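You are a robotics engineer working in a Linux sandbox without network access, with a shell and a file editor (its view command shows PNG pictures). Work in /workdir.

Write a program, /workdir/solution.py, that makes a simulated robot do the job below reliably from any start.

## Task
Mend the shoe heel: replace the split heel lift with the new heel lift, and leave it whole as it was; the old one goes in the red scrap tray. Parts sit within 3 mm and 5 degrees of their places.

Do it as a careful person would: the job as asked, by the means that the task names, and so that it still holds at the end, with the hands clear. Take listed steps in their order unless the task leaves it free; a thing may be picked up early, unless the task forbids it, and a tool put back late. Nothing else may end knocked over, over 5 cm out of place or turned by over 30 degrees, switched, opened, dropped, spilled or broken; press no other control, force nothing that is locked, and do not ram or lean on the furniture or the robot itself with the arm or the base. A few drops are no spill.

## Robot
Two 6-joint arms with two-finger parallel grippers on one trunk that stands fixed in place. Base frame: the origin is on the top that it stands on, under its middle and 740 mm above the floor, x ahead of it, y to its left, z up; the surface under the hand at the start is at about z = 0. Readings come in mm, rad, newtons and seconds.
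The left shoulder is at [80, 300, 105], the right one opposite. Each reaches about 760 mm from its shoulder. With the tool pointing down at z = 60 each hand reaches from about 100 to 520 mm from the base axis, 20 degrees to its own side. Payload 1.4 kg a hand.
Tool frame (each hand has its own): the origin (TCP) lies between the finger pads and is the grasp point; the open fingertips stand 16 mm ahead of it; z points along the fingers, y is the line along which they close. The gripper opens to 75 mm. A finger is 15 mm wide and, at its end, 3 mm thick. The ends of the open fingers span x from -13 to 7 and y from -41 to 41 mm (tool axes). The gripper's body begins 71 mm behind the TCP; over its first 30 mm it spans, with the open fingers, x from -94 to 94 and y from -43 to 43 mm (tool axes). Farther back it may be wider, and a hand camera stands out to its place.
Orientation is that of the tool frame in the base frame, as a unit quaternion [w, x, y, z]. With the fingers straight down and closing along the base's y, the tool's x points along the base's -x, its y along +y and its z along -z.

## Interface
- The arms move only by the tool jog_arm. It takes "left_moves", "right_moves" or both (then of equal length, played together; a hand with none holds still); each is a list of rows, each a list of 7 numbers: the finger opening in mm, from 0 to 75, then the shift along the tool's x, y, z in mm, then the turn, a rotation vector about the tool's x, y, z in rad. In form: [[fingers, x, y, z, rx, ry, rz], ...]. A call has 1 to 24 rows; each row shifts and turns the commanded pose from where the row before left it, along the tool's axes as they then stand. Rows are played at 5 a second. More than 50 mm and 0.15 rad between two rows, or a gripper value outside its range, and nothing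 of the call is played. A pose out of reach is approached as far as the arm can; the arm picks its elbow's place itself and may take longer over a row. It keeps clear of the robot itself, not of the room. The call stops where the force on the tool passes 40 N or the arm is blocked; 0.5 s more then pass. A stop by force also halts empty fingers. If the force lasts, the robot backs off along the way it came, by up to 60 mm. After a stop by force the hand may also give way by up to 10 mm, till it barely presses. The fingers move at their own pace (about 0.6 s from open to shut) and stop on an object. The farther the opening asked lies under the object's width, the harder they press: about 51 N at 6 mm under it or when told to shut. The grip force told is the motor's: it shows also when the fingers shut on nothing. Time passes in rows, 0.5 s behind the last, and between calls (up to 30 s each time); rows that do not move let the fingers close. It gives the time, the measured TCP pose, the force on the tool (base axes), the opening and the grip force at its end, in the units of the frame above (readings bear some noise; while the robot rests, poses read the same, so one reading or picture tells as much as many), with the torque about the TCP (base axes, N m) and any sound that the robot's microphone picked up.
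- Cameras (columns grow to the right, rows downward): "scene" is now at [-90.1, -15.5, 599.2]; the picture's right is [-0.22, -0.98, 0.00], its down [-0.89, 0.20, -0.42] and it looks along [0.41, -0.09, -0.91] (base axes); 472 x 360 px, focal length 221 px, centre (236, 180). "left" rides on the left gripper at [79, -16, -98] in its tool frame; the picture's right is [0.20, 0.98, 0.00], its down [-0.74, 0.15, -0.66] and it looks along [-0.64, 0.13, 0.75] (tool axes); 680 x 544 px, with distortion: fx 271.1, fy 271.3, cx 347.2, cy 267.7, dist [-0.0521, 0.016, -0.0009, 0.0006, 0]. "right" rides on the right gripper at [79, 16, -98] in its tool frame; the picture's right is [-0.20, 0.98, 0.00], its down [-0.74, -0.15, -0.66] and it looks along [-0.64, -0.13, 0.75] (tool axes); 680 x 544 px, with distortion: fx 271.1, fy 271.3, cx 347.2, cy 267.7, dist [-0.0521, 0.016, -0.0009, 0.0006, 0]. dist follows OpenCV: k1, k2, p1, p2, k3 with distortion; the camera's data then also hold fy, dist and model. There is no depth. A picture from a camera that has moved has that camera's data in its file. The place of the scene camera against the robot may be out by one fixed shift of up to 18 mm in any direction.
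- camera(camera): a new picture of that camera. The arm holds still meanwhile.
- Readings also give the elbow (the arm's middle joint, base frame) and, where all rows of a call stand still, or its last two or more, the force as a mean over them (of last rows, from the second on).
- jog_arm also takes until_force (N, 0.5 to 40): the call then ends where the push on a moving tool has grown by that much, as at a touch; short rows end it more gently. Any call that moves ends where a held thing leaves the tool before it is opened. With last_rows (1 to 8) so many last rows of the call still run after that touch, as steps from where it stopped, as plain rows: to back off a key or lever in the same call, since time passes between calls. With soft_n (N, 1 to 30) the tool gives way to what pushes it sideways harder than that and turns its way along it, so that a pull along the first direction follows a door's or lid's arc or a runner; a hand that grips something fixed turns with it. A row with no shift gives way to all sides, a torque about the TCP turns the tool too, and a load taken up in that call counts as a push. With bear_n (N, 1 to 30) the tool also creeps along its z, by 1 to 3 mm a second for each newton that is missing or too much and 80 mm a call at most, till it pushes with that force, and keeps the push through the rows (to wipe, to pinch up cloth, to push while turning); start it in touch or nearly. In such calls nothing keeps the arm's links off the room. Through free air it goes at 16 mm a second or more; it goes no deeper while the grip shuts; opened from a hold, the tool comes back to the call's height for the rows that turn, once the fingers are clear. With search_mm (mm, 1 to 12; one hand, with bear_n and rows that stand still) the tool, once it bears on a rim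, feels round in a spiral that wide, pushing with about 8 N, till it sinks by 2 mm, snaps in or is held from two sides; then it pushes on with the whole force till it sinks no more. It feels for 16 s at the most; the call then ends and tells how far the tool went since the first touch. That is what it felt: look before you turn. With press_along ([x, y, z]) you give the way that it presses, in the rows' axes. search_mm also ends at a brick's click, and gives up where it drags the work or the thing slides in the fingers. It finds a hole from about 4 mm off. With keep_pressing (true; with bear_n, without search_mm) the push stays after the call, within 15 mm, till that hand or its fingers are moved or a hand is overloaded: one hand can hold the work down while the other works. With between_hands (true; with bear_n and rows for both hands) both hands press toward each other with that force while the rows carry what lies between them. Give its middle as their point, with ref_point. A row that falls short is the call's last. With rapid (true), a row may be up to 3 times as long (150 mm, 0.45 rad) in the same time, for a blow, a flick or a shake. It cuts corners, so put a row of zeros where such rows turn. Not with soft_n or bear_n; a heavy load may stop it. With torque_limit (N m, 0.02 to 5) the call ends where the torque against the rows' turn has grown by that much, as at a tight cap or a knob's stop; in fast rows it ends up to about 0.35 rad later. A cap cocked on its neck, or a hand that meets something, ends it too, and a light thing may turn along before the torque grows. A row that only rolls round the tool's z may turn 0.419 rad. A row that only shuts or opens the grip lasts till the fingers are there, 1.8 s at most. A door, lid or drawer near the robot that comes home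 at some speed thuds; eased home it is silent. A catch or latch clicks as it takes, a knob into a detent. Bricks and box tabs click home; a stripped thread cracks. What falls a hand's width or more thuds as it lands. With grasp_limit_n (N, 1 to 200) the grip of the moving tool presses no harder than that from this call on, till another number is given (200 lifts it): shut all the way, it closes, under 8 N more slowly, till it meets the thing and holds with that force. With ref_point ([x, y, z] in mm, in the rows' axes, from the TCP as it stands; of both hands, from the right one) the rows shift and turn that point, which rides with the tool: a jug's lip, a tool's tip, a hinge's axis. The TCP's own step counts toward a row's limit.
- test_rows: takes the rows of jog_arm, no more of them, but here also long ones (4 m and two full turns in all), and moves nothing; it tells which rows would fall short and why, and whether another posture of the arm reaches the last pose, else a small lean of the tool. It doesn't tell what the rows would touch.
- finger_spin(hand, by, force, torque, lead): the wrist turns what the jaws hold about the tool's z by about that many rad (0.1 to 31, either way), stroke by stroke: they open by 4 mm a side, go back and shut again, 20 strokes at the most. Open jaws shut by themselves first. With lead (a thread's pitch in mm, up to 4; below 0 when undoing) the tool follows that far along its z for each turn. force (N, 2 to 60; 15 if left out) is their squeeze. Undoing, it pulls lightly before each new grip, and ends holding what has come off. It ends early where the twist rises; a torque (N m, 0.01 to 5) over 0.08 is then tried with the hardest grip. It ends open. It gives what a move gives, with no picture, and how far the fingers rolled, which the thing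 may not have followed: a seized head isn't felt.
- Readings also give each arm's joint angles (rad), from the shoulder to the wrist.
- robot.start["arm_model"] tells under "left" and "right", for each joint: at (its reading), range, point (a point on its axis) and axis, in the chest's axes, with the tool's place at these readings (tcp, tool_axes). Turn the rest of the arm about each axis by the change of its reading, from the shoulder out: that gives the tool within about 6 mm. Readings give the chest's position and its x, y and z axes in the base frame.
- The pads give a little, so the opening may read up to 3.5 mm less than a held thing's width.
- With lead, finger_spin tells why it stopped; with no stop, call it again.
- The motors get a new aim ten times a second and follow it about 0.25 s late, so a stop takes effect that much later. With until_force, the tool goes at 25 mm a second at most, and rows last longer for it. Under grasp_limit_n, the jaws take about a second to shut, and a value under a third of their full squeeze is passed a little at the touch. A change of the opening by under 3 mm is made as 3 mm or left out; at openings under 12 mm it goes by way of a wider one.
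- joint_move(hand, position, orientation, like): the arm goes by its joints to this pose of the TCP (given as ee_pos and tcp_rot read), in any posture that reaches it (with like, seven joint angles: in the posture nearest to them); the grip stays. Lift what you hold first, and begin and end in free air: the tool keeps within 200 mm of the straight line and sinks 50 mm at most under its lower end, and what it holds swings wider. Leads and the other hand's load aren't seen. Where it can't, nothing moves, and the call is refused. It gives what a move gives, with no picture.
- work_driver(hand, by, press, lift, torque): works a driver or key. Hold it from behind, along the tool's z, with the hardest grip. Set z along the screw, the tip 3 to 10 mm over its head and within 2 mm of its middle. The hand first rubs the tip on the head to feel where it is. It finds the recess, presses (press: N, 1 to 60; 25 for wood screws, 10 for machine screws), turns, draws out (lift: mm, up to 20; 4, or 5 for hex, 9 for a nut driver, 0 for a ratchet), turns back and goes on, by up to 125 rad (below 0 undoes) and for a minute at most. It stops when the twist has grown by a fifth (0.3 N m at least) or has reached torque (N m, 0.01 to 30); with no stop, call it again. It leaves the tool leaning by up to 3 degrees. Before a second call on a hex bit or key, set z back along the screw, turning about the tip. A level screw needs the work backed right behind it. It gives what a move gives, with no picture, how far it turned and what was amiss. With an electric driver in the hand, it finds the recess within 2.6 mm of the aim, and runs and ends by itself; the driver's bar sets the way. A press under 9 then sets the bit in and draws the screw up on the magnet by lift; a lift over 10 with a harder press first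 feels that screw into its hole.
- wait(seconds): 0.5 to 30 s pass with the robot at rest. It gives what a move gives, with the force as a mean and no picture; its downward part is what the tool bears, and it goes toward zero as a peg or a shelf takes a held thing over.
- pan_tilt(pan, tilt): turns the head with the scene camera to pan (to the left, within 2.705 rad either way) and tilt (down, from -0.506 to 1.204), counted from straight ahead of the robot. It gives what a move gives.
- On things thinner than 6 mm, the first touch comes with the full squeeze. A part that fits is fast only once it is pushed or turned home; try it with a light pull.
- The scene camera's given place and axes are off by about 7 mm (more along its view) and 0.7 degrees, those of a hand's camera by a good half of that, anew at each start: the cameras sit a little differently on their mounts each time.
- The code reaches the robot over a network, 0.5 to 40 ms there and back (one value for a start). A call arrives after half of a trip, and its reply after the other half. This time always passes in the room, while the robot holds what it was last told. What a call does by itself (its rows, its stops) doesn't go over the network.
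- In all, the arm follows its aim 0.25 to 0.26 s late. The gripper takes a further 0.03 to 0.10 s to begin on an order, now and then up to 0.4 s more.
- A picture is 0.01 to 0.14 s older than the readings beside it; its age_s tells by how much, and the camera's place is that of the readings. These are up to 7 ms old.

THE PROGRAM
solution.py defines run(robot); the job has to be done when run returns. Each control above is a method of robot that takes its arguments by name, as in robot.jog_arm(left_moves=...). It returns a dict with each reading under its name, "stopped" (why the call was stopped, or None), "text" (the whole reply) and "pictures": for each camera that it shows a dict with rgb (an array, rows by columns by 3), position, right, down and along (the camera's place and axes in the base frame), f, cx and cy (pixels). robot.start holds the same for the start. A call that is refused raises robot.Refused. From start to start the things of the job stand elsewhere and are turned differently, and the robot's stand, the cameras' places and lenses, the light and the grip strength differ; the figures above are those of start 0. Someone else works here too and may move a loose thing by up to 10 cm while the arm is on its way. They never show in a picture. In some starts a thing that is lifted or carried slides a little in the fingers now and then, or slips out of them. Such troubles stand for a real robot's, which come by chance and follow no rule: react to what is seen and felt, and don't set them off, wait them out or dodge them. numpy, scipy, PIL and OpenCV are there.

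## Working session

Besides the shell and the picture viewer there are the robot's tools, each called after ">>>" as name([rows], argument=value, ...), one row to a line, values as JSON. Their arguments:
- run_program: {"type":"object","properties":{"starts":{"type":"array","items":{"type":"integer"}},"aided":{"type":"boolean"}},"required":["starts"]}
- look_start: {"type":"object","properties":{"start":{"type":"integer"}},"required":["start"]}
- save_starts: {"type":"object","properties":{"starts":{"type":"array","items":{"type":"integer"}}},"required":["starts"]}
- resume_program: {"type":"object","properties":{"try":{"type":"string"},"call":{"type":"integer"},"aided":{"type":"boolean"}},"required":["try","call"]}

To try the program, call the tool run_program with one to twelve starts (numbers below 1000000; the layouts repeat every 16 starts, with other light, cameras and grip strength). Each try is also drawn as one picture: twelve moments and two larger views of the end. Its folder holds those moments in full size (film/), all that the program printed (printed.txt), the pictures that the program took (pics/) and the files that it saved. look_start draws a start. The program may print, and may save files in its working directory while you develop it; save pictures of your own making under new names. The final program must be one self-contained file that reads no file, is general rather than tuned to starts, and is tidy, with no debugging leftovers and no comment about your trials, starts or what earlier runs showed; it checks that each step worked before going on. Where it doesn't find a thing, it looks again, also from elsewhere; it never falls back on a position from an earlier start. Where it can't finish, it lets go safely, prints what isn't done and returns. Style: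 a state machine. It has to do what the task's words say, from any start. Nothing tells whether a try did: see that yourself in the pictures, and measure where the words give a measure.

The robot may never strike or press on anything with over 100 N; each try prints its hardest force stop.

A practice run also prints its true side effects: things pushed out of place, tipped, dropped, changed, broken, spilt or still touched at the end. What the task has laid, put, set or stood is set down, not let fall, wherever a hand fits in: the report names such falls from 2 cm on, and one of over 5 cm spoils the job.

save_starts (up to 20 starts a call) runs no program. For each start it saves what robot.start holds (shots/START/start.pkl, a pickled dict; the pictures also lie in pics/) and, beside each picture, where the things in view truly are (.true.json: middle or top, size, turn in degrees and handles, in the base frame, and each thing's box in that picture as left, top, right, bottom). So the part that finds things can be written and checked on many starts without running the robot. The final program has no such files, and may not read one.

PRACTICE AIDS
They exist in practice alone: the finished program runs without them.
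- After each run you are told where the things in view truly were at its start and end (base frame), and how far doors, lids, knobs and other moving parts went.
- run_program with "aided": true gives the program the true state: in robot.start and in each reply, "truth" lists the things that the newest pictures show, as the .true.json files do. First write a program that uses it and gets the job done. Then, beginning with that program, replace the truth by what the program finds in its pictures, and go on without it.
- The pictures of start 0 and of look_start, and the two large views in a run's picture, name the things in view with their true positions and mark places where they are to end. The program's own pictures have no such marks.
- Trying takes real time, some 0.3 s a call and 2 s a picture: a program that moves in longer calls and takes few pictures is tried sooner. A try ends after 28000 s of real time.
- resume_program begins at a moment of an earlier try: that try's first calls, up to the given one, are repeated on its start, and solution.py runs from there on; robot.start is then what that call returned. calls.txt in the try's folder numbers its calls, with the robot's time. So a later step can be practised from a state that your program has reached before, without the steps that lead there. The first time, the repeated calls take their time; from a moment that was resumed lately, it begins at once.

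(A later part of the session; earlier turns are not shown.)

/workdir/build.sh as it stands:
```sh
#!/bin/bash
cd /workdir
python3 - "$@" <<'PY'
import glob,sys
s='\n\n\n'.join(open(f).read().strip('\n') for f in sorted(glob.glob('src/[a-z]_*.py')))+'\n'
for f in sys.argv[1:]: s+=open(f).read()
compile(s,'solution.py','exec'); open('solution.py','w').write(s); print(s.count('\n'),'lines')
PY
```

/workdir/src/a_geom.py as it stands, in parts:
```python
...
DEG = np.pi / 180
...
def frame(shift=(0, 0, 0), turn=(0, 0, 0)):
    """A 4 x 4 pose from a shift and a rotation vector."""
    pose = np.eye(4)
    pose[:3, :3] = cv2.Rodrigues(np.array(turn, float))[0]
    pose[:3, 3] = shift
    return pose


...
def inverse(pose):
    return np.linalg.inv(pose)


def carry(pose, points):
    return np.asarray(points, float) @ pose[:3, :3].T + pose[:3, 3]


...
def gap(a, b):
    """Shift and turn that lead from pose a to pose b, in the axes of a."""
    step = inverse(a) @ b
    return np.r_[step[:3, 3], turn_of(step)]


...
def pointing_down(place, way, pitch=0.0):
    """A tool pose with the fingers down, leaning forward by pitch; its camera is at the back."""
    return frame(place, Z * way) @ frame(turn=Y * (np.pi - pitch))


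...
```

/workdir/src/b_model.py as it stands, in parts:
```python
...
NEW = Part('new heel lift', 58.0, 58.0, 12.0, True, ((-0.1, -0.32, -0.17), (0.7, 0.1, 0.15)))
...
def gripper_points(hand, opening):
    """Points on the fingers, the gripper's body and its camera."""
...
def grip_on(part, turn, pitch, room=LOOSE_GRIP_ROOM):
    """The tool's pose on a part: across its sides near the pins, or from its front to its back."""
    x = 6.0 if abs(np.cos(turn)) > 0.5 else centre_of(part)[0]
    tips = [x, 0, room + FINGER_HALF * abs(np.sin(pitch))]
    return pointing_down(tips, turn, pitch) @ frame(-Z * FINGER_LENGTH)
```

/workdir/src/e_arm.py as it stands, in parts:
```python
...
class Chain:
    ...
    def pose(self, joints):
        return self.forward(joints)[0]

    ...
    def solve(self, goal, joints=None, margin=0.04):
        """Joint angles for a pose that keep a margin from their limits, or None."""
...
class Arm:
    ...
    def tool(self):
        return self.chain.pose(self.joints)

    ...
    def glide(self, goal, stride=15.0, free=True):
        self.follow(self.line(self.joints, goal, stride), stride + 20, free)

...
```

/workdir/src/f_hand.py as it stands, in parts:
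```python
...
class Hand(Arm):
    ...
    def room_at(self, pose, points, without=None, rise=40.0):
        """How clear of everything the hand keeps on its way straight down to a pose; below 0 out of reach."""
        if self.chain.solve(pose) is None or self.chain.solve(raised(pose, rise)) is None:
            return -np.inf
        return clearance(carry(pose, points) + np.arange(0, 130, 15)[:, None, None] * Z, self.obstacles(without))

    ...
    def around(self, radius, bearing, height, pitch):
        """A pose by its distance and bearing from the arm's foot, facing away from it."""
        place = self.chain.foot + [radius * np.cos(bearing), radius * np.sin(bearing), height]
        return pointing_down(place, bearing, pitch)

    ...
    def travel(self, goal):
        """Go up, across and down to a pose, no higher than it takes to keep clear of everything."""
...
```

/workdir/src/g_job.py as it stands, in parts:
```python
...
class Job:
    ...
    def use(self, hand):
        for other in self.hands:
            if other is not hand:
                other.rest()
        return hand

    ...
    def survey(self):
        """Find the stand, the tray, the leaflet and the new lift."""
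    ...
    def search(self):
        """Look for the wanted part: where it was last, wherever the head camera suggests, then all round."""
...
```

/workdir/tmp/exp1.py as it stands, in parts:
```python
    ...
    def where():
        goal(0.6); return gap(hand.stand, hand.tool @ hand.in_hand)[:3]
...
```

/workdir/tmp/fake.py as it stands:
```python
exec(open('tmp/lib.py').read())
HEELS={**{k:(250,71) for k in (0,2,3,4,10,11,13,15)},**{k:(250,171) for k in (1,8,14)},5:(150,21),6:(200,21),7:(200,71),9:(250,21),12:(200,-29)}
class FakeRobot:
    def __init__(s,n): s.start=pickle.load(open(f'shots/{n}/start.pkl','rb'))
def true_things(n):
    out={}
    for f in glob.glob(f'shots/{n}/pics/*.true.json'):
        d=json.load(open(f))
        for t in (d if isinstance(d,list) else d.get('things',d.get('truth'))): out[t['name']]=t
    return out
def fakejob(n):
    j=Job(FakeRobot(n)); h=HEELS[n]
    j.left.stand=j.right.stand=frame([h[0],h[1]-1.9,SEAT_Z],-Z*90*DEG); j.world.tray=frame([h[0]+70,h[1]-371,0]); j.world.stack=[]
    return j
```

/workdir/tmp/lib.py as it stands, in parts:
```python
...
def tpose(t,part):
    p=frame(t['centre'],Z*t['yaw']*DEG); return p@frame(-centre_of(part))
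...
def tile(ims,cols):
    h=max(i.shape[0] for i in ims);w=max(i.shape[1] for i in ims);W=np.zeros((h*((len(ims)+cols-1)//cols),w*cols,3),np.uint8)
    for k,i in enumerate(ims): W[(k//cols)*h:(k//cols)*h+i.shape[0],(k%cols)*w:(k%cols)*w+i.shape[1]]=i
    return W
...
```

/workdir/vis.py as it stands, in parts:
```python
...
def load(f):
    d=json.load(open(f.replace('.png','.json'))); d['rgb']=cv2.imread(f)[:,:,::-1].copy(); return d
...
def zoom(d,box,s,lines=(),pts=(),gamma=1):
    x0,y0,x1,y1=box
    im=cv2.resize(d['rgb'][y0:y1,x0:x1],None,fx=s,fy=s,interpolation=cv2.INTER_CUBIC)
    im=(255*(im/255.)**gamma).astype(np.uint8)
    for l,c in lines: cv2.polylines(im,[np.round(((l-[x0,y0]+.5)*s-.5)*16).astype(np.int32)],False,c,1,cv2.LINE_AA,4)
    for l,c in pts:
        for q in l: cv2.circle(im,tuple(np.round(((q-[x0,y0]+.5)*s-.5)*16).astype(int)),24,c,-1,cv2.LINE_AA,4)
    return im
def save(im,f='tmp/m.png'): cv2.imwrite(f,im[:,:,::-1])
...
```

```bash
cd /workdir && cat >> tmp/fake.py <<'E'
def new_pose(n):
    t=true_things(n)['new heel lift']; return tpose(t,NEW)
E
cat > tmp/t.py <<'E'
exec(open('tmp/fake.py').read())
for n in range(16):
    j=fakejob(n); t=true_things(n)['new heel lift']; pose=new_pose(n)
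    print(n,t['centre'],t['yaw'],t['tilt'],'rel',carry(inverse(j.left.stand),t['centre'])[:2])
    for h in j.hands:
        pts=gripper_points(h.side,68); out=[]
        for turn in (0,180,90,-90):
            r=[(round(h.room_at(pose@grip_on(NEW,turn*DEG,p*DEG),pts,NEW),0),p) for p in (-35,-30,-20,-10,0,10,15,20,30,40,50)]
            r=[x for x in r if x[0]>0]
            if r: out.append(f'{turn}: '+' '.join(f'{p}:{a:.0f}' for a,p in r))
        print('    ',h.side,' | '.join(out))
E
python3 - < tmp/t.py
```

```text
0 [407.0, 247.0, 6.0] 49.0 0 rel [-177.9  157. ]
     left 0: -20:152 -10:129 0:109 10:86 15:76 20:67 30:50 40:39 50:34 | 180: -35:36 -30:45 -20:64 -10:85 | -90: -10:135 0:135 10:135 15:135 20:135 30:135 40:135 50:137
     right 0: 50:34
1 [216.0, 308.0, 6.0] 168.0 0 rel [-138.9  -34. ]
     left 180: -35:27 -30:27 -20:27 -10:9 | 90: 10:14 15:24 20:32 | -90: -35:56 -30:52 -20:46 -10:29 0:10
     right 
2 [195.0, 198.0, 6.0] 155.0 0 rel [-128.9  -55. ]
     left 180: 0:1 | 90: -35:5 -30:5 -20:4 -10:5 0:5 10:8 15:13 20:20 30:36 40:46 | -90: -35:46 -30:46 -20:43 -10:33 0:37 10:33 15:33 20:27
     right -90: 15:33 20:27 30:17 40:10 50:6
3 [187.0, 155.0, 6.0] -6.0 0 rel [-85.9 -63. ]
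     left 0: 40:10 50:29 | 180: -35:17 -30:18 -20:21 | 90: -35:23 -30:23 -20:9 -10:10 | -90: 30:9 40:27 50:39
     right 0: 40:10 50:29 | 180: -35:17 -30:18 -20:18 -10:15 0:15 10:2 | 90: 10:13 15:6
4 [184.0, 164.0, 6.0] -144.0 0 rel [-94.9 -66. ]
     left 0: -35:27 -30:24 -20:17 -10:13 0:13 10:13 15:13 20:13 30:14 | 180: -35:19 -30:17 -20:13 -10:13 0:13 10:13 15:15 20:14 30:15 | 90: 10:4
     right 180: 10:13 15:15 20:14 30:15 40:15 50:16
5 [246.0, 182.0, 16.0] 16.0 17 rel [-162.9   96. ]
     left 0: -35:124 -30:114 -20:97 -10:84 0:77 10:66 15:62 20:59 30:56 40:55 50:55 | 180: -35:34 -30:34 -20:36 | 90: -35:37 -30:38 -20:42 | -90: -30:39 -20:39 -10:41 0:46 10:55 15:60 20:57 30:55 40:54 50:51
     right 0: 30:72 40:63 50:56 | 90: 20:66 30:64 40:58 50:52
6 [371.0, 175.0, 10.0] 174.0 7 rel [-155.9  171. ]
     left 180: -10:117 0:111 10:103 15:100 20:99 30:99 40:96 50:91 | 90: -35:68 -30:69 -20:72 -10:77 0:85 10:95 15:101 20:107 30:121 40:136 50:154 | -90: -35:161 -30:160 -20:156 -10:144 0:136 10:129 15:125 20:118
     right 0: -35:73 -30:74 | 180: 50:91 | -90: 30:88 40:87 50:86
7 [261.0, 258.0, 6.0] -68.0 0 rel [-188.9   61. ]
     left 0: -35:29 -30:30 -20:32 -10:37 0:45 10:55 15:62 20:70 30:71 40:65 50:61 | 180: -35:52 -30:52 -20:52 -10:53 0:57 | 90: -35:122 -30:121 -20:105 -10:90 0:78 10:66 15:62 20:59 30:52 40:36 50:25 | -90: -35:11 -30:12
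     right 180: 40:51 50:46 | 90: 50:22
8 [171.0, 220.0, 12.0] 117.0 11 rel [-50.9 -79. ]
     left 90: -35:3 -30:3 -20:3 -10:3 0:3 | -90: 40:3
     right -90: 40:3 50:3
9 [215.0, 220.0, 6.0] -91.0 0 rel [-200.9  -35. ]
     left 0: -20:21 -10:43 0:58 10:54 15:50 20:47 30:42 40:39 50:38 | 180: -35:37 -30:37 -20:37 -10:38 0:37 10:38 | 90: -35:96 -30:91 -20:70 -10:53 0:39 10:27 15:23 20:20 30:18 40:1
     right 180: 20:28 30:13 40:7 50:5
10 [403.0, 280.0, 6.0] -179.0 0 rel [-210.9  153. ]
     left 180: -10:153 0:144 10:138 15:136 20:135 30:125 40:114 50:109 | 90: -35:82 -30:85 -20:92 -10:101 0:111 10:122 15:129 20:136 30:153 40:170 50:188 | -90: -35:192 -30:191 -20:180 -10:165 0:153 10:141 15:137 20:134 30:126 40:111
     right 
11 [343.0, 168.0, 11.0] -6.0 9 rel [-98.9  93. ]
     left 0: -10:44 0:43 10:40 15:34 20:28 30:18 40:11 50:8 | 90: -35:68 -30:68 -20:62 -10:57 0:55 10:43 15:35 20:28 | -90: 10:1 15:9 20:17 30:34 40:53 50:69
     right 0: 40:11 50:8 | 180: -35:7 -30:8 | 90: 30:9 40:1
12 [248.0, 52.0, 6.0] 112.0 0 rel [-82.9  48. ]
     left 180: 40:17 50:31 | -90: -35:28 -30:19 -20:6
     right 0: -10:9 0:9 10:4 | -90: 0:21 10:9
13 [326.0, 24.0, 12.0] 56.0 9 rel [45.1 76. ]
     left 0: -35:12 -30:10 -20:4 | 180: 50:1
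     right -90: -30:3 -20:2
14 [339.0, 242.0, 6.0] 54.0 0 rel [-72.9  89. ]
     left 0: -35:68 -30:57 -20:36 -10:21 0:9 | 180: 10:3 | -90: -20:30 -10:20 0:13 10:9 15:8 20:9 30:9 40:9 50:9
     right 
15 [286.0, 200.0, 6.0] -168.0 0 rel [-130.9   36. ]
     left 0: -35:19 | 180: -30:54 -20:47 -10:39 0:31 10:26 15:24 20:22 30:19 40:19 50:19 | 90: 10:7 15:16 20:26 30:46 40:65 50:78 | -90: -35:77 -30:76 -20:54 -10:36
     right 180: 30:19 40:19 50:19
```

```bash
cd /workdir && cat > tmp/exp3.py <<'E'

def FIRST(job):
    L, R = job.left, job.right
    job.survey()
    out = []
    c = carry(L.stand, [60, 0, -40])
    for h, poses in ((L, [((250, 290, 60), -90, 45), ((120, 170, 70), -50, 40), ((400, 230, 70), -120, 30), ((250, 160, 200), -90, 15)]),
                     (R, [((150, -100, 60), 30, 50), ((130, -50, 60), 40, 45), ((160, -200, 60), 30, 50), ((400, -150, 70), 110, 30)])):
        job.use(h)
        for p, way, pitch in poses:
            try: h.travel(pointing_down(p, way*DEG, pitch*DEG))
            except Trouble as e: print(p, e); continue
            pic = job.robot.camera(camera=h.side)['pictures'][h.side]
            out.append((h.side, h.tool@h.mount, L.stand, pic))
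    _pk.dump(out, open('views.pkl', 'wb'))
E
./build.sh dev_hook.py tmp/exp3.py
```

```text
1470 lines
```

>>> run_program(starts=[13], aided=true)

```text
start 13: the program ran to its end; ended at 58 s after 27 calls; force stops 0; side effects: none; picture: runs/023_start13/film.png
truly, at the start (base frame, mm): new heel lift middle [326.0, 24.0, 12.0], turned 56.0 degrees; sound heel lift middle [250.0, 71.0, 120.0], turned -90.0 degrees; rubber heel tip middle [250.0, 70.0, 132.0], turned -90.0 degrees; split heel lift middle [250.0, 71.0, 108.0], turned -90.0 degrees; red scrap tray top [320.0, -300.0, 4.0], turned -90.0 degrees; narrow heel lift middle [312.0, 350.0, 22.0], turned 0.0 degrees; red scrap tray middle [320.0, -300.0, 15.0], turned -90.0 degrees; lift board middle [310.0, 300.0, 8.0], turned -90.0 degrees; leaflet middle [543.0, 341.0, 133.0], turned -88.0 degrees; mended loafer middle [578.0, -387.0, 44.0], turned -82.0 degrees; mended loafer middle [682.0, -373.0, 44.0], turned -82.0 degrees
truly, at the end (base frame, mm): new heel lift middle [326.0, 24.0, 12.0], turned 56.0 degrees; sound heel lift middle [250.0, 71.0, 120.0], turned -90.0 degrees; rubber heel tip middle [250.0, 70.0, 132.0], turned -90.0 degrees; split heel lift middle [250.0, 71.0, 108.0], turned -90.0 degrees; red scrap tray top [320.0, -300.0, 4.0], turned -90.0 degrees; red scrap tray middle [320.0, -300.0, 15.0], turned -90.0 degrees; mended loafer middle [578.0, -387.0, 44.0], turned -82.0 degrees; mended loafer middle [682.0, -373.0, 44.0], turned -82.0 degrees; narrow heel lift middle [312.0, 350.0, 22.0], turned 0.0 degrees; lift board middle [310.0, 300.0, 8.0], turned -90.0 degrees
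(250, 290, 60) the left hand cannot reach
(120, 170, 70) the left hand stopped: out of reach
(400, 230, 70) the left hand cannot reach
(160, -200, 60) the right hand stopped: out of reach
survey:rubber#0
```

>>> look_start(start=8)

```text
time: 0.0
left_ee_pos: [399.6, 292.6, 115.9]
left_tcp_rot: [0.003, -0.004, 1.0, -0.01]
left_ft_force: [0.2, -0.2, -0.1]
left_ft_torque: [0.0, 0.0, -0.03]
left_opening: 74.9
left_grasp_force: 0.0
left_joint angles: [0.012, 0.431, 0.0, 1.332, 1.372, 1.552, 0.019]
left_elbow: [190.9, 298.0, 345.0]
right_ee_pos: [399.0, -293.0, 122.7]
right_tcp_rot: [-0.004, -0.002, 1.0, 0.009]
right_ft_force: [-0.3, 0.4, -0.2]
right_ft_torque: [0.01, -0.01, -0.01]
right_opening: 74.9
right_grasp_force: 0.0
right_joint angles: [0.01, 0.445, 0.0, 1.29, 1.415, 1.552, 0.007]
right_elbow: [194.0, -298.9, 343.0]
chest position: [0.2, 0.0, 105.2]
chest axes: [[1.0, 0.0, 0.0], [0.0, 1.0, 0.0], [0.0, 0.0, 1.0]]
head pan, tilt: [0.021, 1.087]
pictures: runs/024_start8/pics/000_scene.png, runs/024_start8/pics/000_right.png, runs/024_start8/pics/000_left.png
```

```bash
cd /workdir && cat > tmp/t.py <<'E'
exec(open('tmp/lib.py').read())
v=pickle.load(open('runs/023_start13/views.pkl','rb'))
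ims=[]
for side,cam,stand,p in v:
    ims.append(vis.zoom({'rgb':p['rgb']},(0,0,680,544),1.4,gamma=.7))
cv2.imwrite('tmp/o.png',tile(ims,2))
E
python3 - < tmp/t.py; python3 -c "
import cv2
cv2.imwrite('/workdir/tmp/o2.png',cv2.resize(cv2.imread('/workdir/shots/8/pics/000_scene.png'),None,fx=3,fy=3,interpolation=cv2.INTER_CUBIC))"
```

```text
(no output)
```

View /workdir/tmp/o.png

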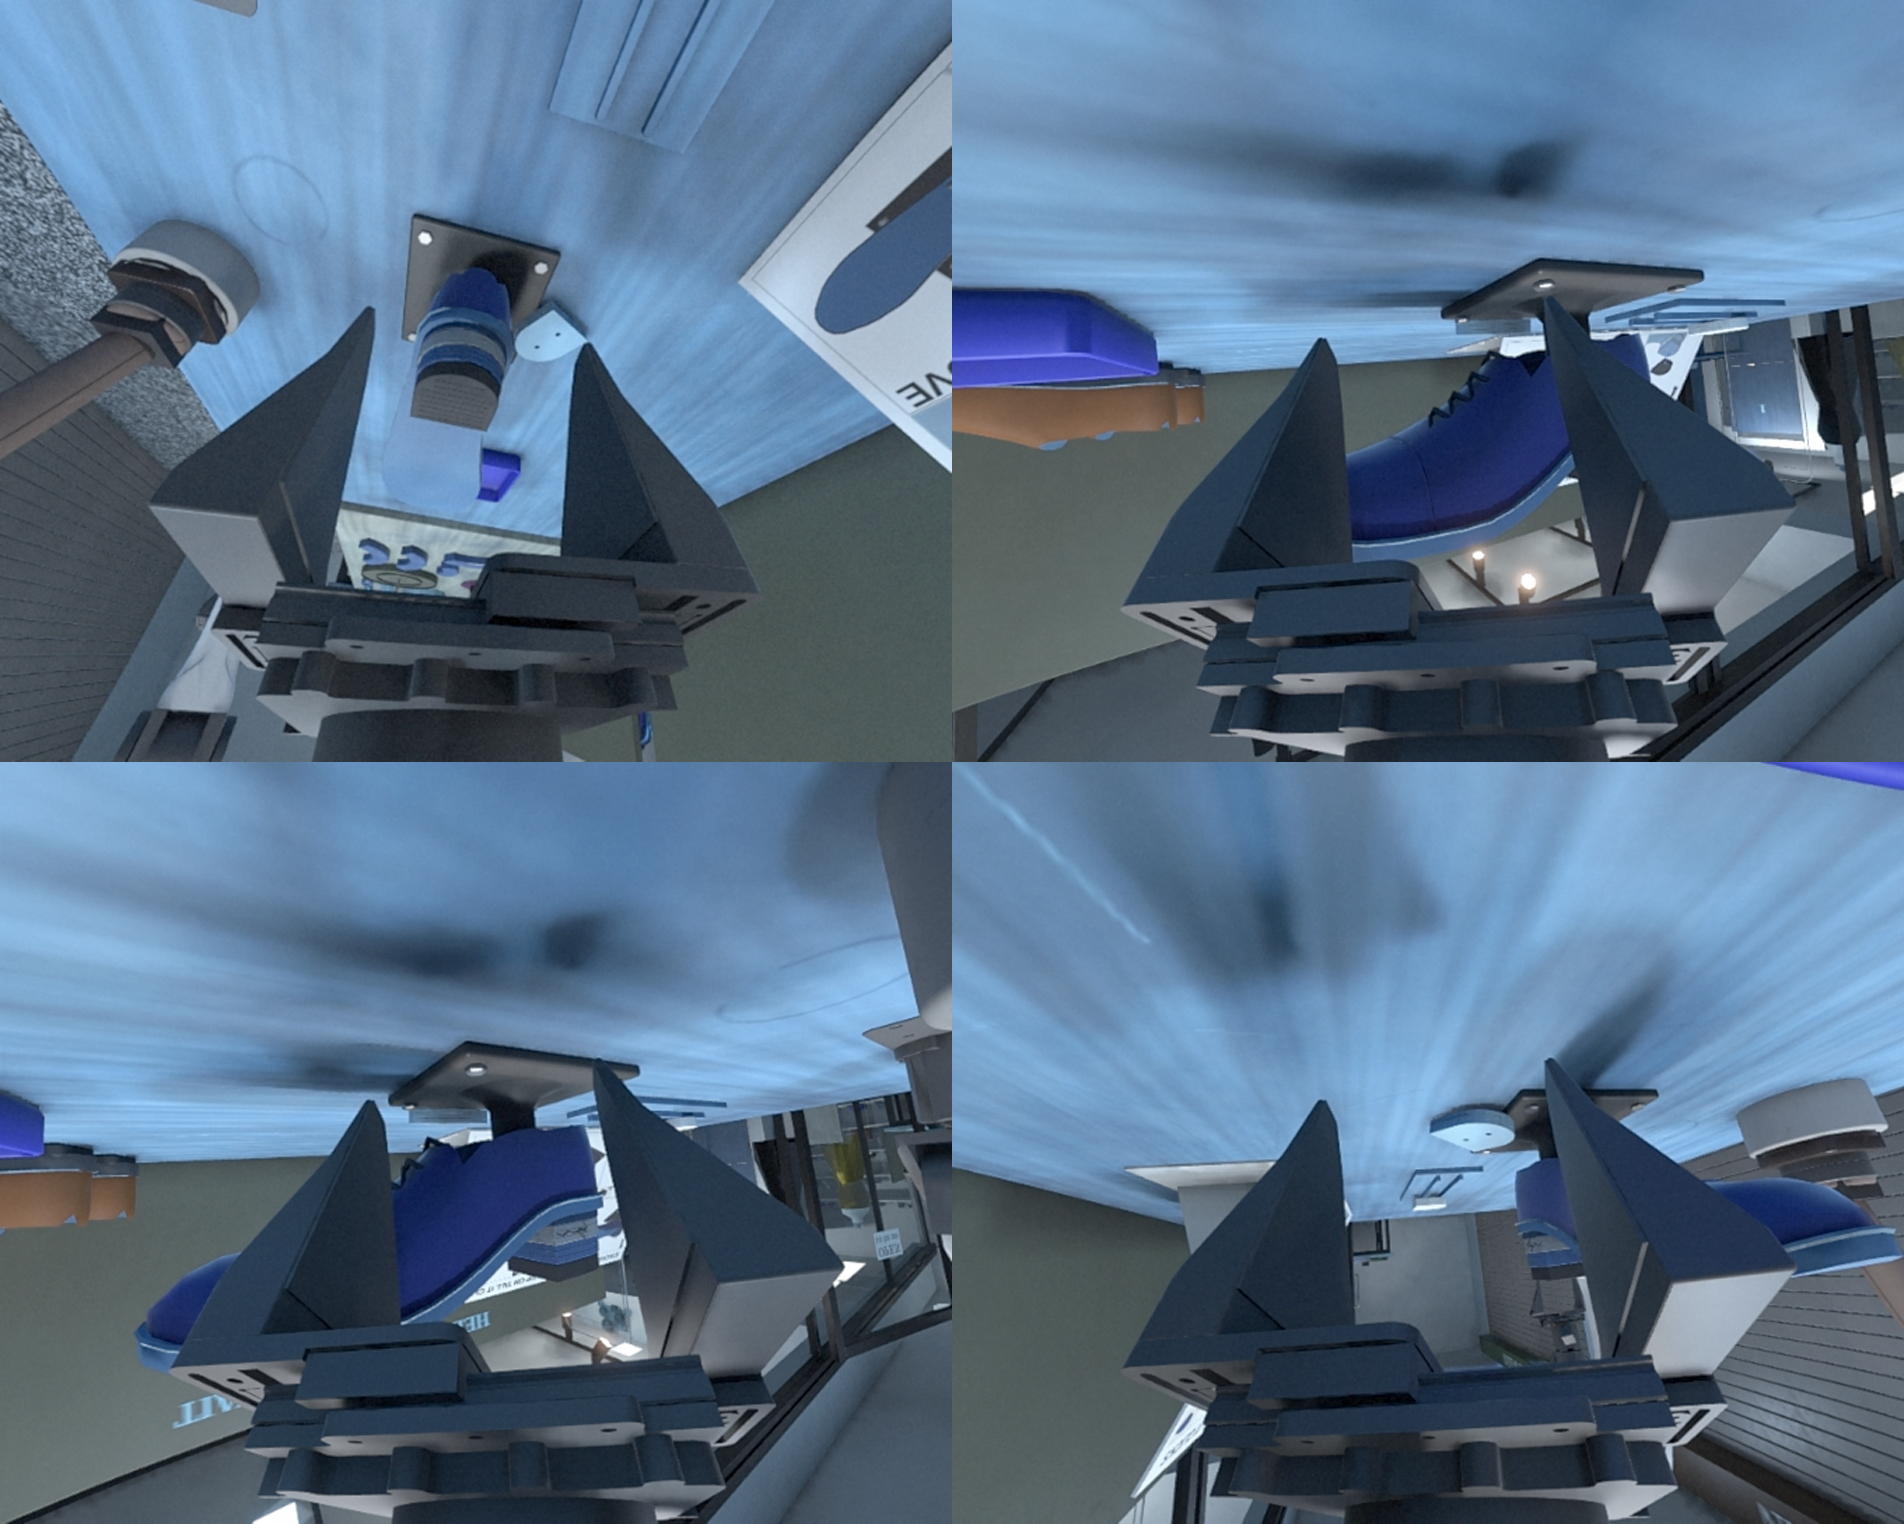

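View /workdir/tmp/o2.png

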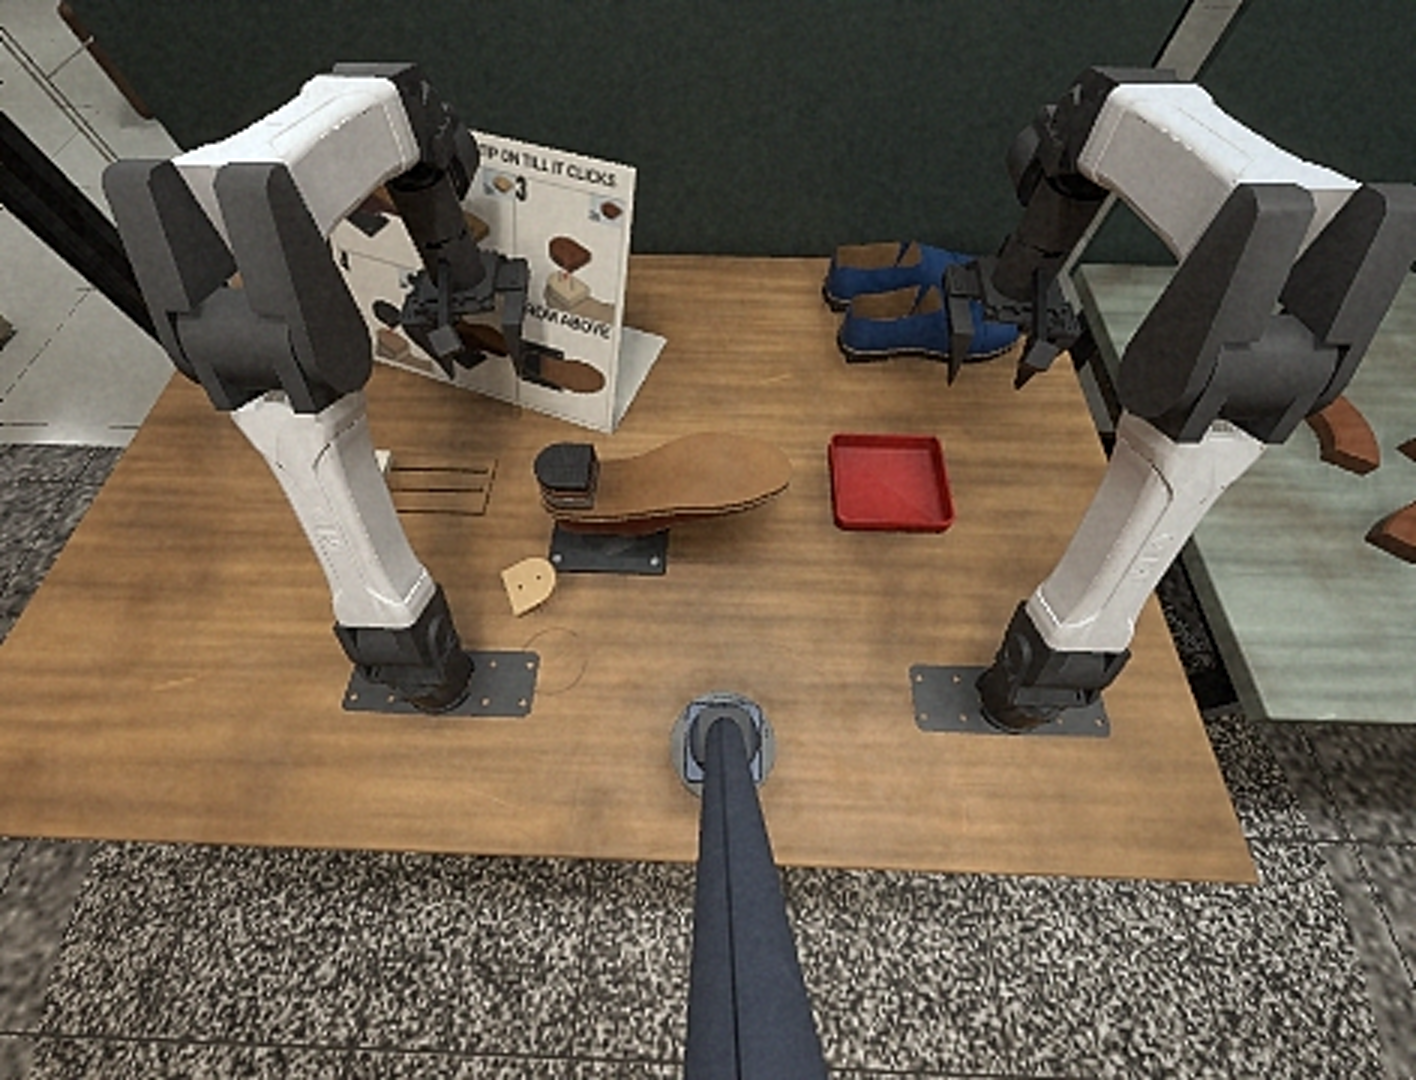

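```bash
cd /workdir && cat > tmp/exp4.py <<'E'

def FIRST(job):
    L = job.left
    L.glide(L.around(280, 0, 150, 15*DEG), 30)
    dice = np.random.default_rng(0); out = []
    while len(out) < 260:
        r, z, way, pitch = dice.uniform(70, 230), dice.uniform(15, 120), dice.uniform(-180, 180), dice.uniform(-40, 50)
        b = dice.uniform(-70, 10)*DEG
        goal = pointing_down(L.chain.foot + [r*np.cos(b), r*np.sin(b), z], b + way*DEG, pitch*DEG)
        j = L.chain.solve(goal)
        if j is None: continue
        j0 = L.chain.solve(L.aim, L.motors, -1)
        mid = L.chain.solve(pointing_down(L.chain.foot + [280*np.cos(b), 280*np.sin(b), 120], b, 10*DEG)); mid[5] = j[5]
        js = list(np.linspace(j0, mid, 8)) + list(np.linspace(mid, j, 12))[1:]
        ps = [L.chain.pose(q) for q in js]
        rows = [[75.0, *map(float, gap(a, c))] for a, c in zip(ps, ps[1:])]
        rep = job.robot.r.test_rows(left_moves=rows)
        if len(out) < 12: print(r, z, way, pitch, {k: v for k, v in rep.items() if k not in ('truth', 'pictures')})
        out.append((js, rep['text']))
    _pk.dump(out, open('reach.pkl', 'wb'))
E
./build.sh dev_hook.py tmp/exp4.py
```

```text
1475 lines
```

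>>> run_program(starts=[8], aided=true)

```text
start 8: the program ran to its end; ended at 5 s after 262 calls; force stops 0; side effects: none; picture: runs/025_start8/film.png
truly, at the start (base frame, mm): new heel lift middle [171.0, 220.0, 12.0], turned 117.0 degrees; sound heel lift middle [250.0, 171.0, 120.0], turned -90.0 degrees; rubber heel tip middle [250.0, 170.0, 132.0], turned -90.0 degrees; split heel lift middle [250.0, 171.0, 108.0], turned -90.0 degrees; red scrap tray top [320.0, -200.0, 4.0], turned -90.0 degrees; leaflet middle [551.0, 323.0, 133.0], turned -109.0 degrees; red scrap tray middle [320.0, -200.0, 15.0], turned -90.0 degrees; lift board middle [310.0, 400.0, 8.0], turned -90.0 degrees; mended loafer middle [578.0, -287.0, 44.0], turned -82.0 degrees; narrow heel lift middle [312.0, 450.0, 22.0], turned 0.0 degrees; mended loafer middle [682.0, -273.0, 44.0], turned -82.0 degrees
truly, at the end (base frame, mm): new heel lift middle [171.0, 220.0, 12.0], turned 117.0 degrees; sound heel lift middle [250.0, 171.0, 120.0], turned -90.0 degrees; rubber heel tip middle [250.0, 170.0, 132.0], turned -90.0 degrees; split heel lift middle [250.0, 171.0, 108.0], turned -90.0 degrees; red scrap tray top [320.0, -200.0, 4.0], turned -90.0 degrees; red scrap tray middle [320.0, -200.0, 15.0], turned -90.0 degrees; lift board middle [310.0, 400.0, 8.0], turned -90.0 degrees; narrow heel lift middle [312.0, 450.0, 22.0], turned 0.0 degrees; mended loafer middle [578.0, -287.0, 44.0], turned -82.0 degrees; leaflet middle [551.0, 323.0, 133.0], turned -109.0 degrees; mended loafer middle [682.0, -273.0, 44.0], turned -82.0 degrees
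ar posture reaches the last pose from here)", 'left hand would fall short': "row 15, 16, 17, 18 (row 15: the arm would meet the robot's body; short by 6.0 mm and 0.0 rad; no clear posture reaches the last pose from here)"}
161.44477291676174 48.79628606297393 33.94801087189086 -9.587989704358005 {'stopped': None, 'text': 'every row is in reach', 'every row is in reach': ''}
212.44389632076678 38.85154732100487 44.34737208697527 -32.438619077585365 {'stopped': None, 'text': 'every row is in reach', 'every row is in reach': ''}
195.93572919818934 40.133791514259975 135.53432309185337 -34.728876867532506 {'stopped': None, 'text': 'every row is in reach', 'every row is in reach': ''}
94.04471470317425 62.28563349817513 106.67673730342591 -19.24220119056273 {'stopped': None, 'text': "left hand would fall short: row 16, 17, 18 (row 16: the arm would meet the robot's body; short by 3.0 mm and 0.017 rad; no clear posture reaches the last pose from here)", 'left hand would fall short': "row 16, 17, 18 (row 16: the arm would meet the robot's body; short by 3.0 mm and 0.017 rad; no clear posture reaches the last pose from here)"}
170.65730424635348 112.35122807212608 -21.464224302317774 45.91314443216635 {'stopped': None, 'text': "left hand would fall short: row 17, 18 (row 17: the arm would meet the robot's body; short by 6.0 mm and 0.035 rad; no clear posture reaches the last pose from here; it does with the tool turned by [-0.122, 0.14, -0.192] rad about the base axes)", 'left hand would fall short': "row 17, 18 (row 17: the arm would meet the robot's body; short by 6.0 mm and 0.035 rad; no clear posture reaches the last pose from here; it does with the tool turned by [-0.122, 0.14, -0.192] rad about the base axes)"}
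191.23661524932663 67.2293830262 10.552377670837359 30.720713064242673 {'stopped': None, 'text': 'every row is in reach', 'every row is in reach': ''}
156.2295052195499 61.48904704232581 155.1662337532158 -36.35403599304088 {'stopped': None, 'text': "left hand would fall short: row 15, 16, 17, 18 (row 15: the arm would meet the robot's body; short by 6.0 mm and 0.035 rad; no clear posture reaches the last pose from here)", 'left hand would fall short': "row 15, 16, 17, 18 (row 15: the arm would meet the robot's body; short by 6.0 mm and 0.035 rad; no clear posture reaches the last pose from here)"}
168.29971951183947 17.97836333691971 78.91911821762653 -38.56074434287852 {'stopped': None, 'text': 'every row is in reach', 'every row is in reach': ''}
```

```bash
cd /workdir && cat > tmp/t.py <<'E'
exec(open('tmp/fake.py').read())
import re
out=pickle.load(open('runs/025_start8/reach.pkl','rb'))
j=fakejob(8); L=j.left; c=L.chain
print(c.points, c.axes, c.home, c.limits, c.tool[:3,3])
print(Counter(re.sub(r'[\d\.,\-]+','',t)[:110] for js,t in out))
def links(q):
    pose=np.eye(4); pts=[]
    for axis,point,angle in zip(c.axes,c.points,q-c.home):
        pts.append(carry(pose,point)); link=frame(turn=axis*angle); link[:3,3]=point-link[:3,:3]@point; pose=pose@link
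    return np.array(pts)
rows=[]
G=gripper_points('left',75)
for js,t in out:
    m=re.search(r'short: row (\d+)',t); first=int(m[1]) if m else None
    if m and 'body' not in t: continue
    for k,bad in ([(first,1),(first-1,0)] if first else [(18,0)]):
        q=js[k]; P=links(q); T=c.pose(q); g=carry(T,G)
        def seg(p,a,b):
            s=np.clip((p-a)@(b-a)/((b-a)@(b-a)),0,1); return np.linalg.norm(p-a-s[:,None]*(b-a),axis=1).min()
        rows.append((bad,seg(g,c.foot,c.foot+Z*80),seg(g,P[1],P[2]),seg(P[3:],P[1],P[2]),seg(g,P[2],P[3]),*q))
R=np.array(rows); np.save('tmp/R.npy',R)
import matplotlib; matplotlib.use('Agg'); import matplotlib.pyplot as plt
f,ax=plt.subplots(1,3,figsize=(18,6))
for a,(i,k) in zip(ax,((1,2),(2,3),(7,8))): a.scatter(R[:,i],R[:,k],c=np.where(R[:,0],'r','g'),s=12); a.grid()
plt.savefig('tmp/o.png')
E
python3 - < tmp/t.py
```

```text
[[ 60.2 300.   64.3]
 [ 80.2 299.7 105.2]
 [190.7 298.5 345. ]
 [442.7 295.6 356.7]
 [482.5 295.2 282.9]
 [443.2 295.  247.4]] [[ 0.    0.   -1.  ]
 [ 0.01  1.    0.  ]
 [ 0.01  1.    0.  ]
 [ 0.01  1.    0.  ]
 [ 1.   -0.01  0.01]
 [-0.    0.02  1.  ]] [0.01 0.43 1.33 1.37 1.55 0.02] [[-2.58  3.02]
 [-1.54  2.06]
 [ 0.03  3.05]
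 [-1.54  1.54]
 [ 0.03  3.11]
 [-2.06  2.06]] [399.8 292.2 116.2]
Counter({'every row is in reach': 167, "left hand would fall short: row   (row : the arm would meet the robot's body; short by  mm and  rad; no clear ": 33, "left hand would fall short: row  (row : the arm would meet the robot's body; short by  mm and  rad; no clear p": 23, "left hand would fall short: row    (row : the arm would meet the robot's body; short by  mm and  rad; no clear": 20, "left hand would fall short: row     (row : the arm would meet the robot's body; short by  mm and  rad; no clea": 12, "left hand would fall short: row      (row : the arm would meet the robot's body; short by  mm and  rad; no cle": 5})Traceback (most recent call last):
  File "<stdin>", line 23, in <module>
ModuleNotFoundError: No module named 'matplotlib'
```

View /workdir/tmp/o.png

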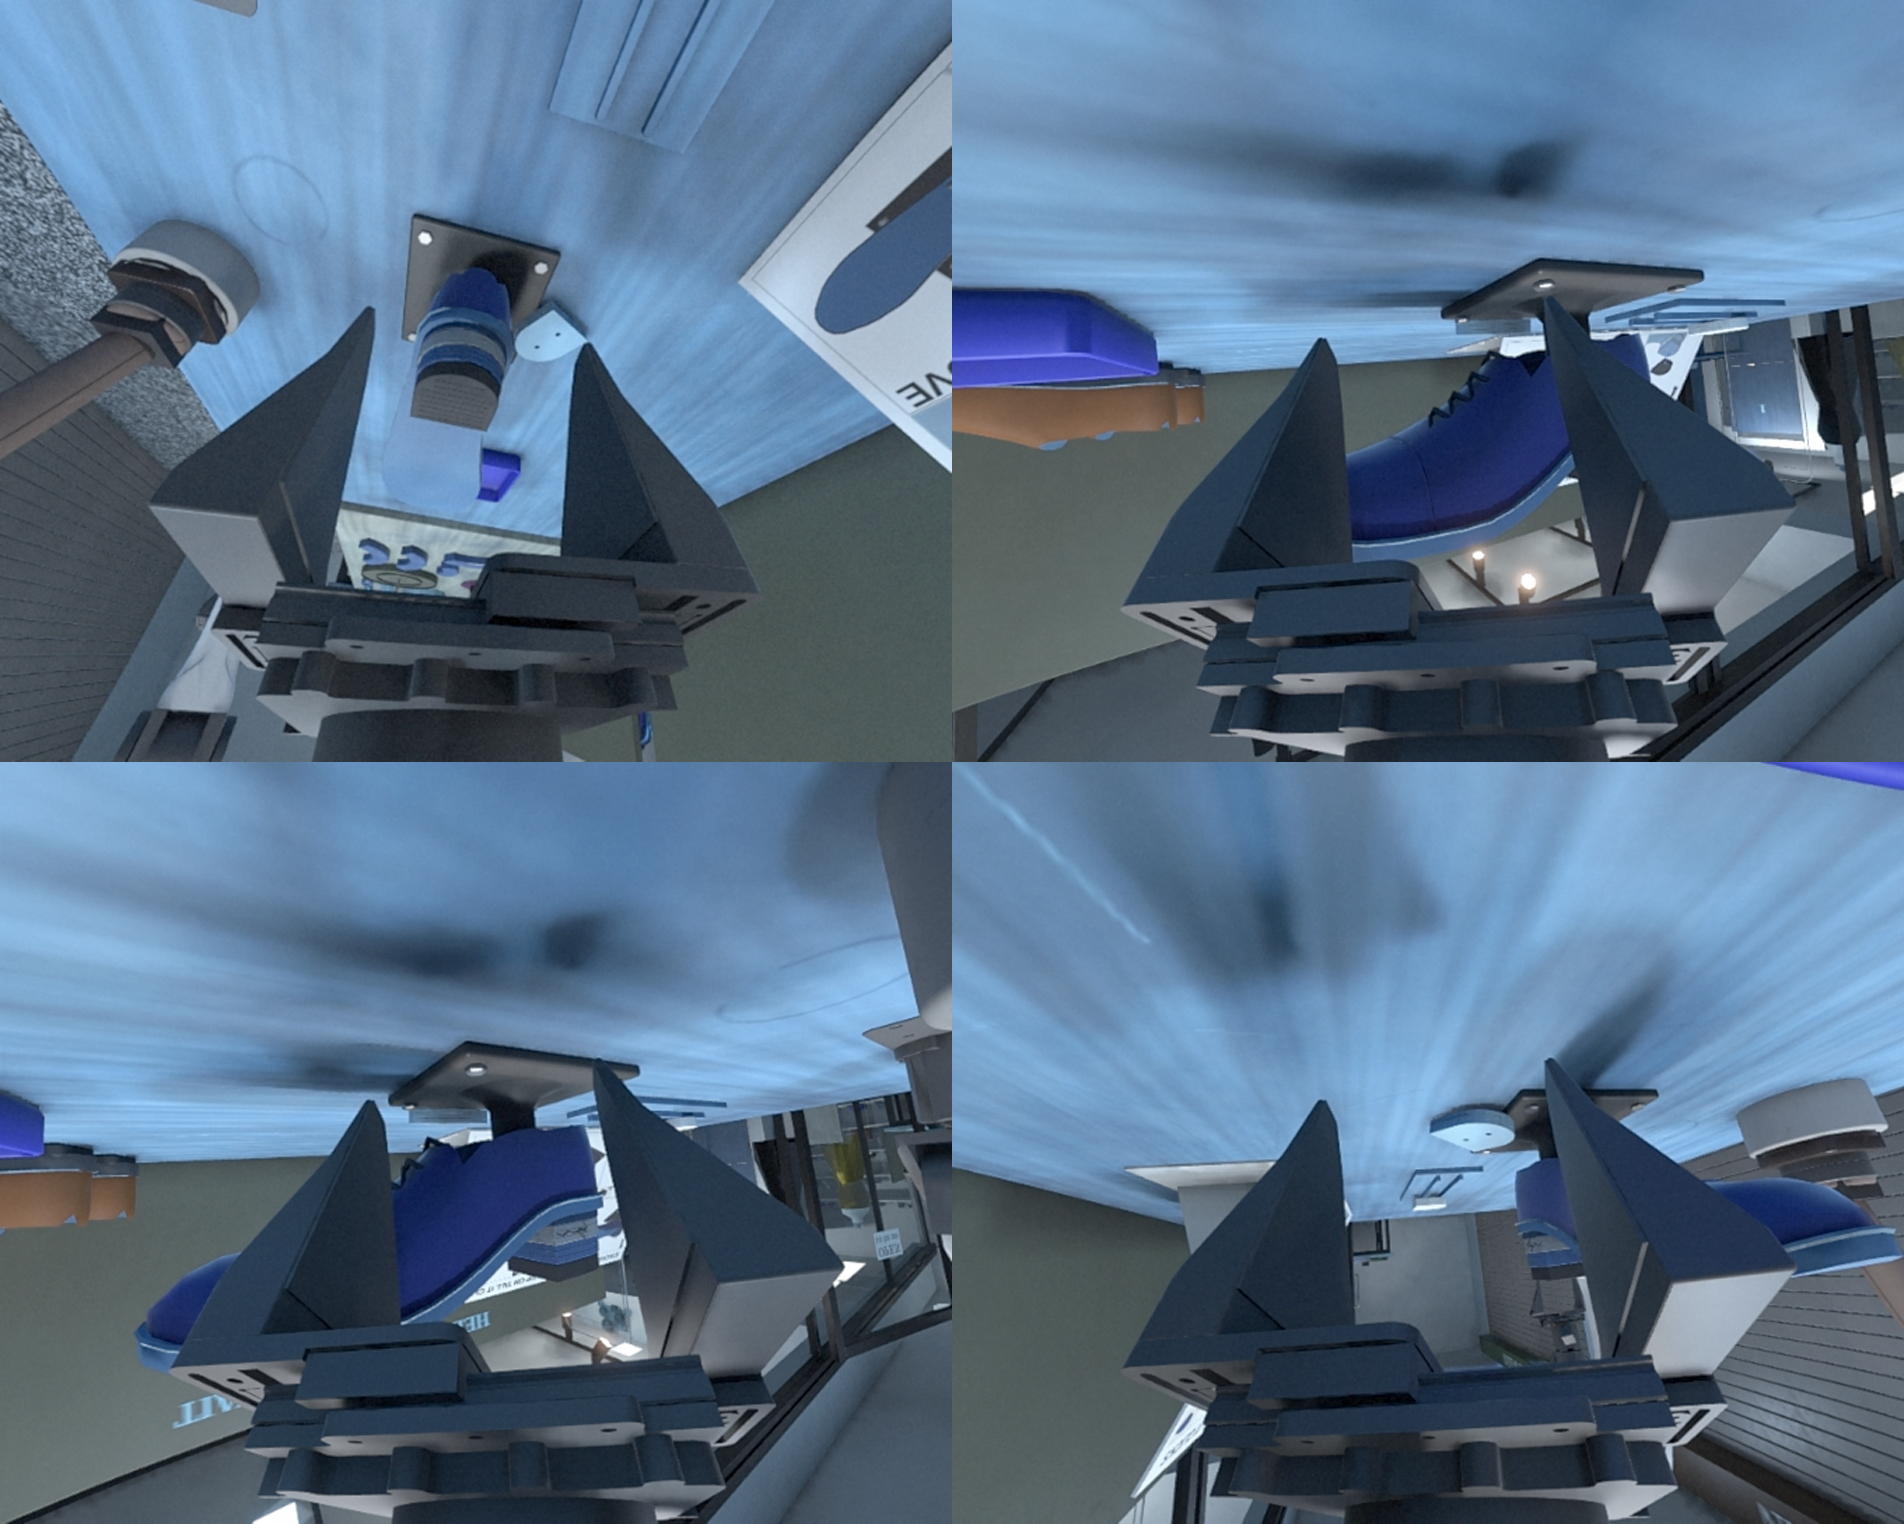

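```bash
cd /workdir && cat > tmp/t.py <<'E'
exec(open('tmp/fake.py').read())
import re
out=pickle.load(open('runs/025_start8/reach.pkl','rb'))
j=fakejob(8); L=j.left; c=L.chain
def links(q):
    pose=np.eye(4); pts=[]
    for axis,point,angle in zip(c.axes,c.points,q-c.home):
        pts.append(carry(pose,point)); link=frame(turn=axis*angle); link[:3,3]=point-link[:3,:3]@point; pose=pose@link
    return np.array(pts)
G=gripper_points('left',75)
def seg(p,a,b):
    s=np.clip((p-a)@(b-a)/((b-a)@(b-a)),0,1); return np.linalg.norm(p-a-s[:,None]*(b-a),axis=1)
D=[];Yy=[];Q=[]
for js,t in out:
    m=re.search(r'short: row (\d+)',t); first=int(m[1]) if m else None
    for k,bad in ([(first,1),(first-1,0)] if first else [(18,0)]):
        q=js[k]; P=links(q); T=c.pose(q); g=carry(T,G)
        D.append([[seg(p,a,b).min() for a,b in ((c.foot,c.foot+Z*64),(P[1],P[1]+1e-3),(P[1],P[2]))] for p in (g[:220],g[220:280],g[280:],P[3:])]); Yy.append(bad); Q.append(q)
D=np.array(D); Yy=np.array(Yy); print(G.shape,D.shape,Yy.sum())
for i,n in enumerate(('finger','body','camera','wrist')):
    for k,m in enumerate(('foot','shoulder','upper')):
        print(n,m,'least free',np.sort(D[Yy==0,i,k])[:6].round())
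thr=np.sort(D[Yy==0],axis=0)[1]
pred=(D<thr).any(axis=(1,2)); print('missed',((~pred)&(Yy==1)).sum(),'false',(pred&(Yy==0)).sum())
for i in np.nonzero((~pred)&(Yy==1))[0][:25]: print((D[i]-thr).round().ravel(),np.round(Q[i],2))
E
python3 - < tmp/t.py
```

```text
(292, 3) (353, 4, 3) 93
finger foot least free [56. 64. 65. 67. 68. 68.]
finger shoulder least free [41. 43. 44. 44. 45. 45.]
finger upper least free [41. 43. 44. 44. 45. 45.]
body foot least free [86. 89. 89. 92. 95. 96.]
body shoulder least free [53. 54. 61. 61. 62. 63.]
body upper least free [53. 54. 61. 61. 62. 63.]
camera foot least free [69. 73. 77. 78. 79. 79.]
camera shoulder least free [39. 44. 45. 46. 48. 48.]
camera upper least free [32. 32. 33. 34. 35. 37.]
wrist foot least free [152. 160. 165. 168. 170. 171.]
wrist shoulder least free [122. 124. 129. 129. 132. 133.]
wrist upper least free [122. 124. 129. 129. 132. 132.]
missed 12 false 7
[12.  2.  1. 21. 16. 14. 94. 89. 93. 30. 24. 22.] [ 0.37 -0.44  2.43  1.29  1.35  0.89]
[ 14.   3.   3.   6.   6.   6. 149. 138. 148.  20.  12.  12.] [-0.66 -0.66  2.53  1.16  1.09  1.75]
[52. 49. 49. 40. 45. 45. 16.  4. 10. 54. 53. 52.] [-0.04 -0.31  2.41  1.04  1.57 -0.43]
[106.  98.  98.  81.  81.  81.  11.   5.  17.  67.  62.  62.] [ 0.23 -0.55  2.49  0.74  1.54 -0.06]
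[35. 40. 40. 49. 48. 47. 61. 48. 27. 69. 67. 61.] [ 1.43 -0.14  2.27  1.26  1.7  -0.44]
[22. 11. 11. 13. 11. 11. 11.  7. 19. 30. 22. 22.] [ 1.1  -0.68  2.51  1.07  1.35 -0.79]
[55. 51. 51. 41. 45. 45. 13.  0.  5. 55. 52. 51.] [ 0.62 -0.35  2.41  1.04  1.57 -0.38]
[66. 66. 66. 54. 58. 58. 22.  6.  6. 60. 58. 56.] [ 0.88 -0.28  2.37  1.09  1.57 -0.06]
[39. 51. 51. 42. 47. 47. 29. 13.  1. 56. 57. 54.] [ 1.14 -0.14  2.35  1.15  1.64 -0.26]
[50. 70. 70. 48. 63. 63. 15.  2.  7. 57. 64. 62.] [-0.04  0.01  2.36  1.04  1.62 -0.19]
[26. 20. 20. 35. 34. 32. 69. 59. 52. 52. 51. 47.] [ 1.5  -0.17  2.34  1.25  1.8  -0.65]
[68. 75. 75. 53. 64. 64. 15.  1.  6. 57. 59. 58.] [ 0.98 -0.15  2.38  1.04  1.57  0.02]
```

```bash
cd /workdir && cat > tmp/t.py <<'E'
exec(open('tmp/fake.py').read())
import re
out=pickle.load(open('runs/025_start8/reach.pkl','rb'))
j=fakejob(8); L=j.left; c=L.chain
G=gripper_points('left',75)
def links(q):
    pose=np.eye(4); pts=[]
    for axis,point,angle in zip(c.axes,c.points,q-c.home):
        pts.append(carry(pose,point)); link=frame(turn=axis*angle); link[:3,3]=point-link[:3,:3]@point; pose=pose@link
    return np.array(pts)
def seg(p,a,b):
    s=np.clip((p-a)@(b-a)/((b-a)@(b-a)),0,1); return np.linalg.norm(p-a-s[:,None]*(b-a),axis=1)
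S=[]
for js,t in out:
    m=re.search(r'short: row (\d+)',t); first=int(m[1]) if m else None
    for k,bad in ([(first,1),(first-1,0)] if first else [(18,0)]): S.append((bad,carry(c.pose(js[k]),G),links(js[k])))
Yy=np.array([s[0] for s in S])
for h in (100,130,160,200):
    d=np.array([seg(g,c.foot,c.foot+Z*h).min() for b,g,P in S])
    print(h,[(R,((d>=R)&(Yy==1)).sum(),((d<R)&(Yy==0)).sum()) for R in (55,60,65,70,75,80)])
d1=np.array([seg(g,c.foot,c.foot+Z*64).min() for b,g,P in S]); d2=np.array([seg(g,P[1],P[2]).min() for b,g,P in S])
for R1 in (60,68,75): print(R1,[(R,int((~((d1<R1)|(d2<R))&(Yy==1)).sum()),int((((d1<R1)|(d2<R))&(Yy==0)).sum())) for R in (35,40,45,50,55)])
E
python3 - < tmp/t.py | sed 's/np.int64//g'
```

```text
100 [(55, (45), (1)), (60, (27), (5)), (65, (12), (18)), (70, (5), (57)), (75, (3), (84)), (80, (3), (106))]
130 [(55, (18), (22)), (60, (8), (37)), (65, (4), (65)), (70, (2), (100)), (75, (2), (117)), (80, (2), (127))]
160 [(55, (16), (33)), (60, (6), (59)), (65, (3), (81)), (70, (1), (109)), (75, (1), (120)), (80, (1), (133))]
200 [(55, (16), (40)), (60, (6), (65)), (65, (3), (86)), (70, (1), (109)), (75, (1), (124)), (80, (1), (135))]
60 [(35, 44, 6), (40, 20, 13), (45, 6, 30), (50, 3, 64), (55, 2, 101)]
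68 [(35, 35, 9), (40, 19, 15), (45, 6, 31), (50, 3, 65), (55, 2, 102)]
75 [(35, 22, 24), (40, 11, 28), (45, 5, 40), (50, 3, 71), (55, 2, 102)]
```

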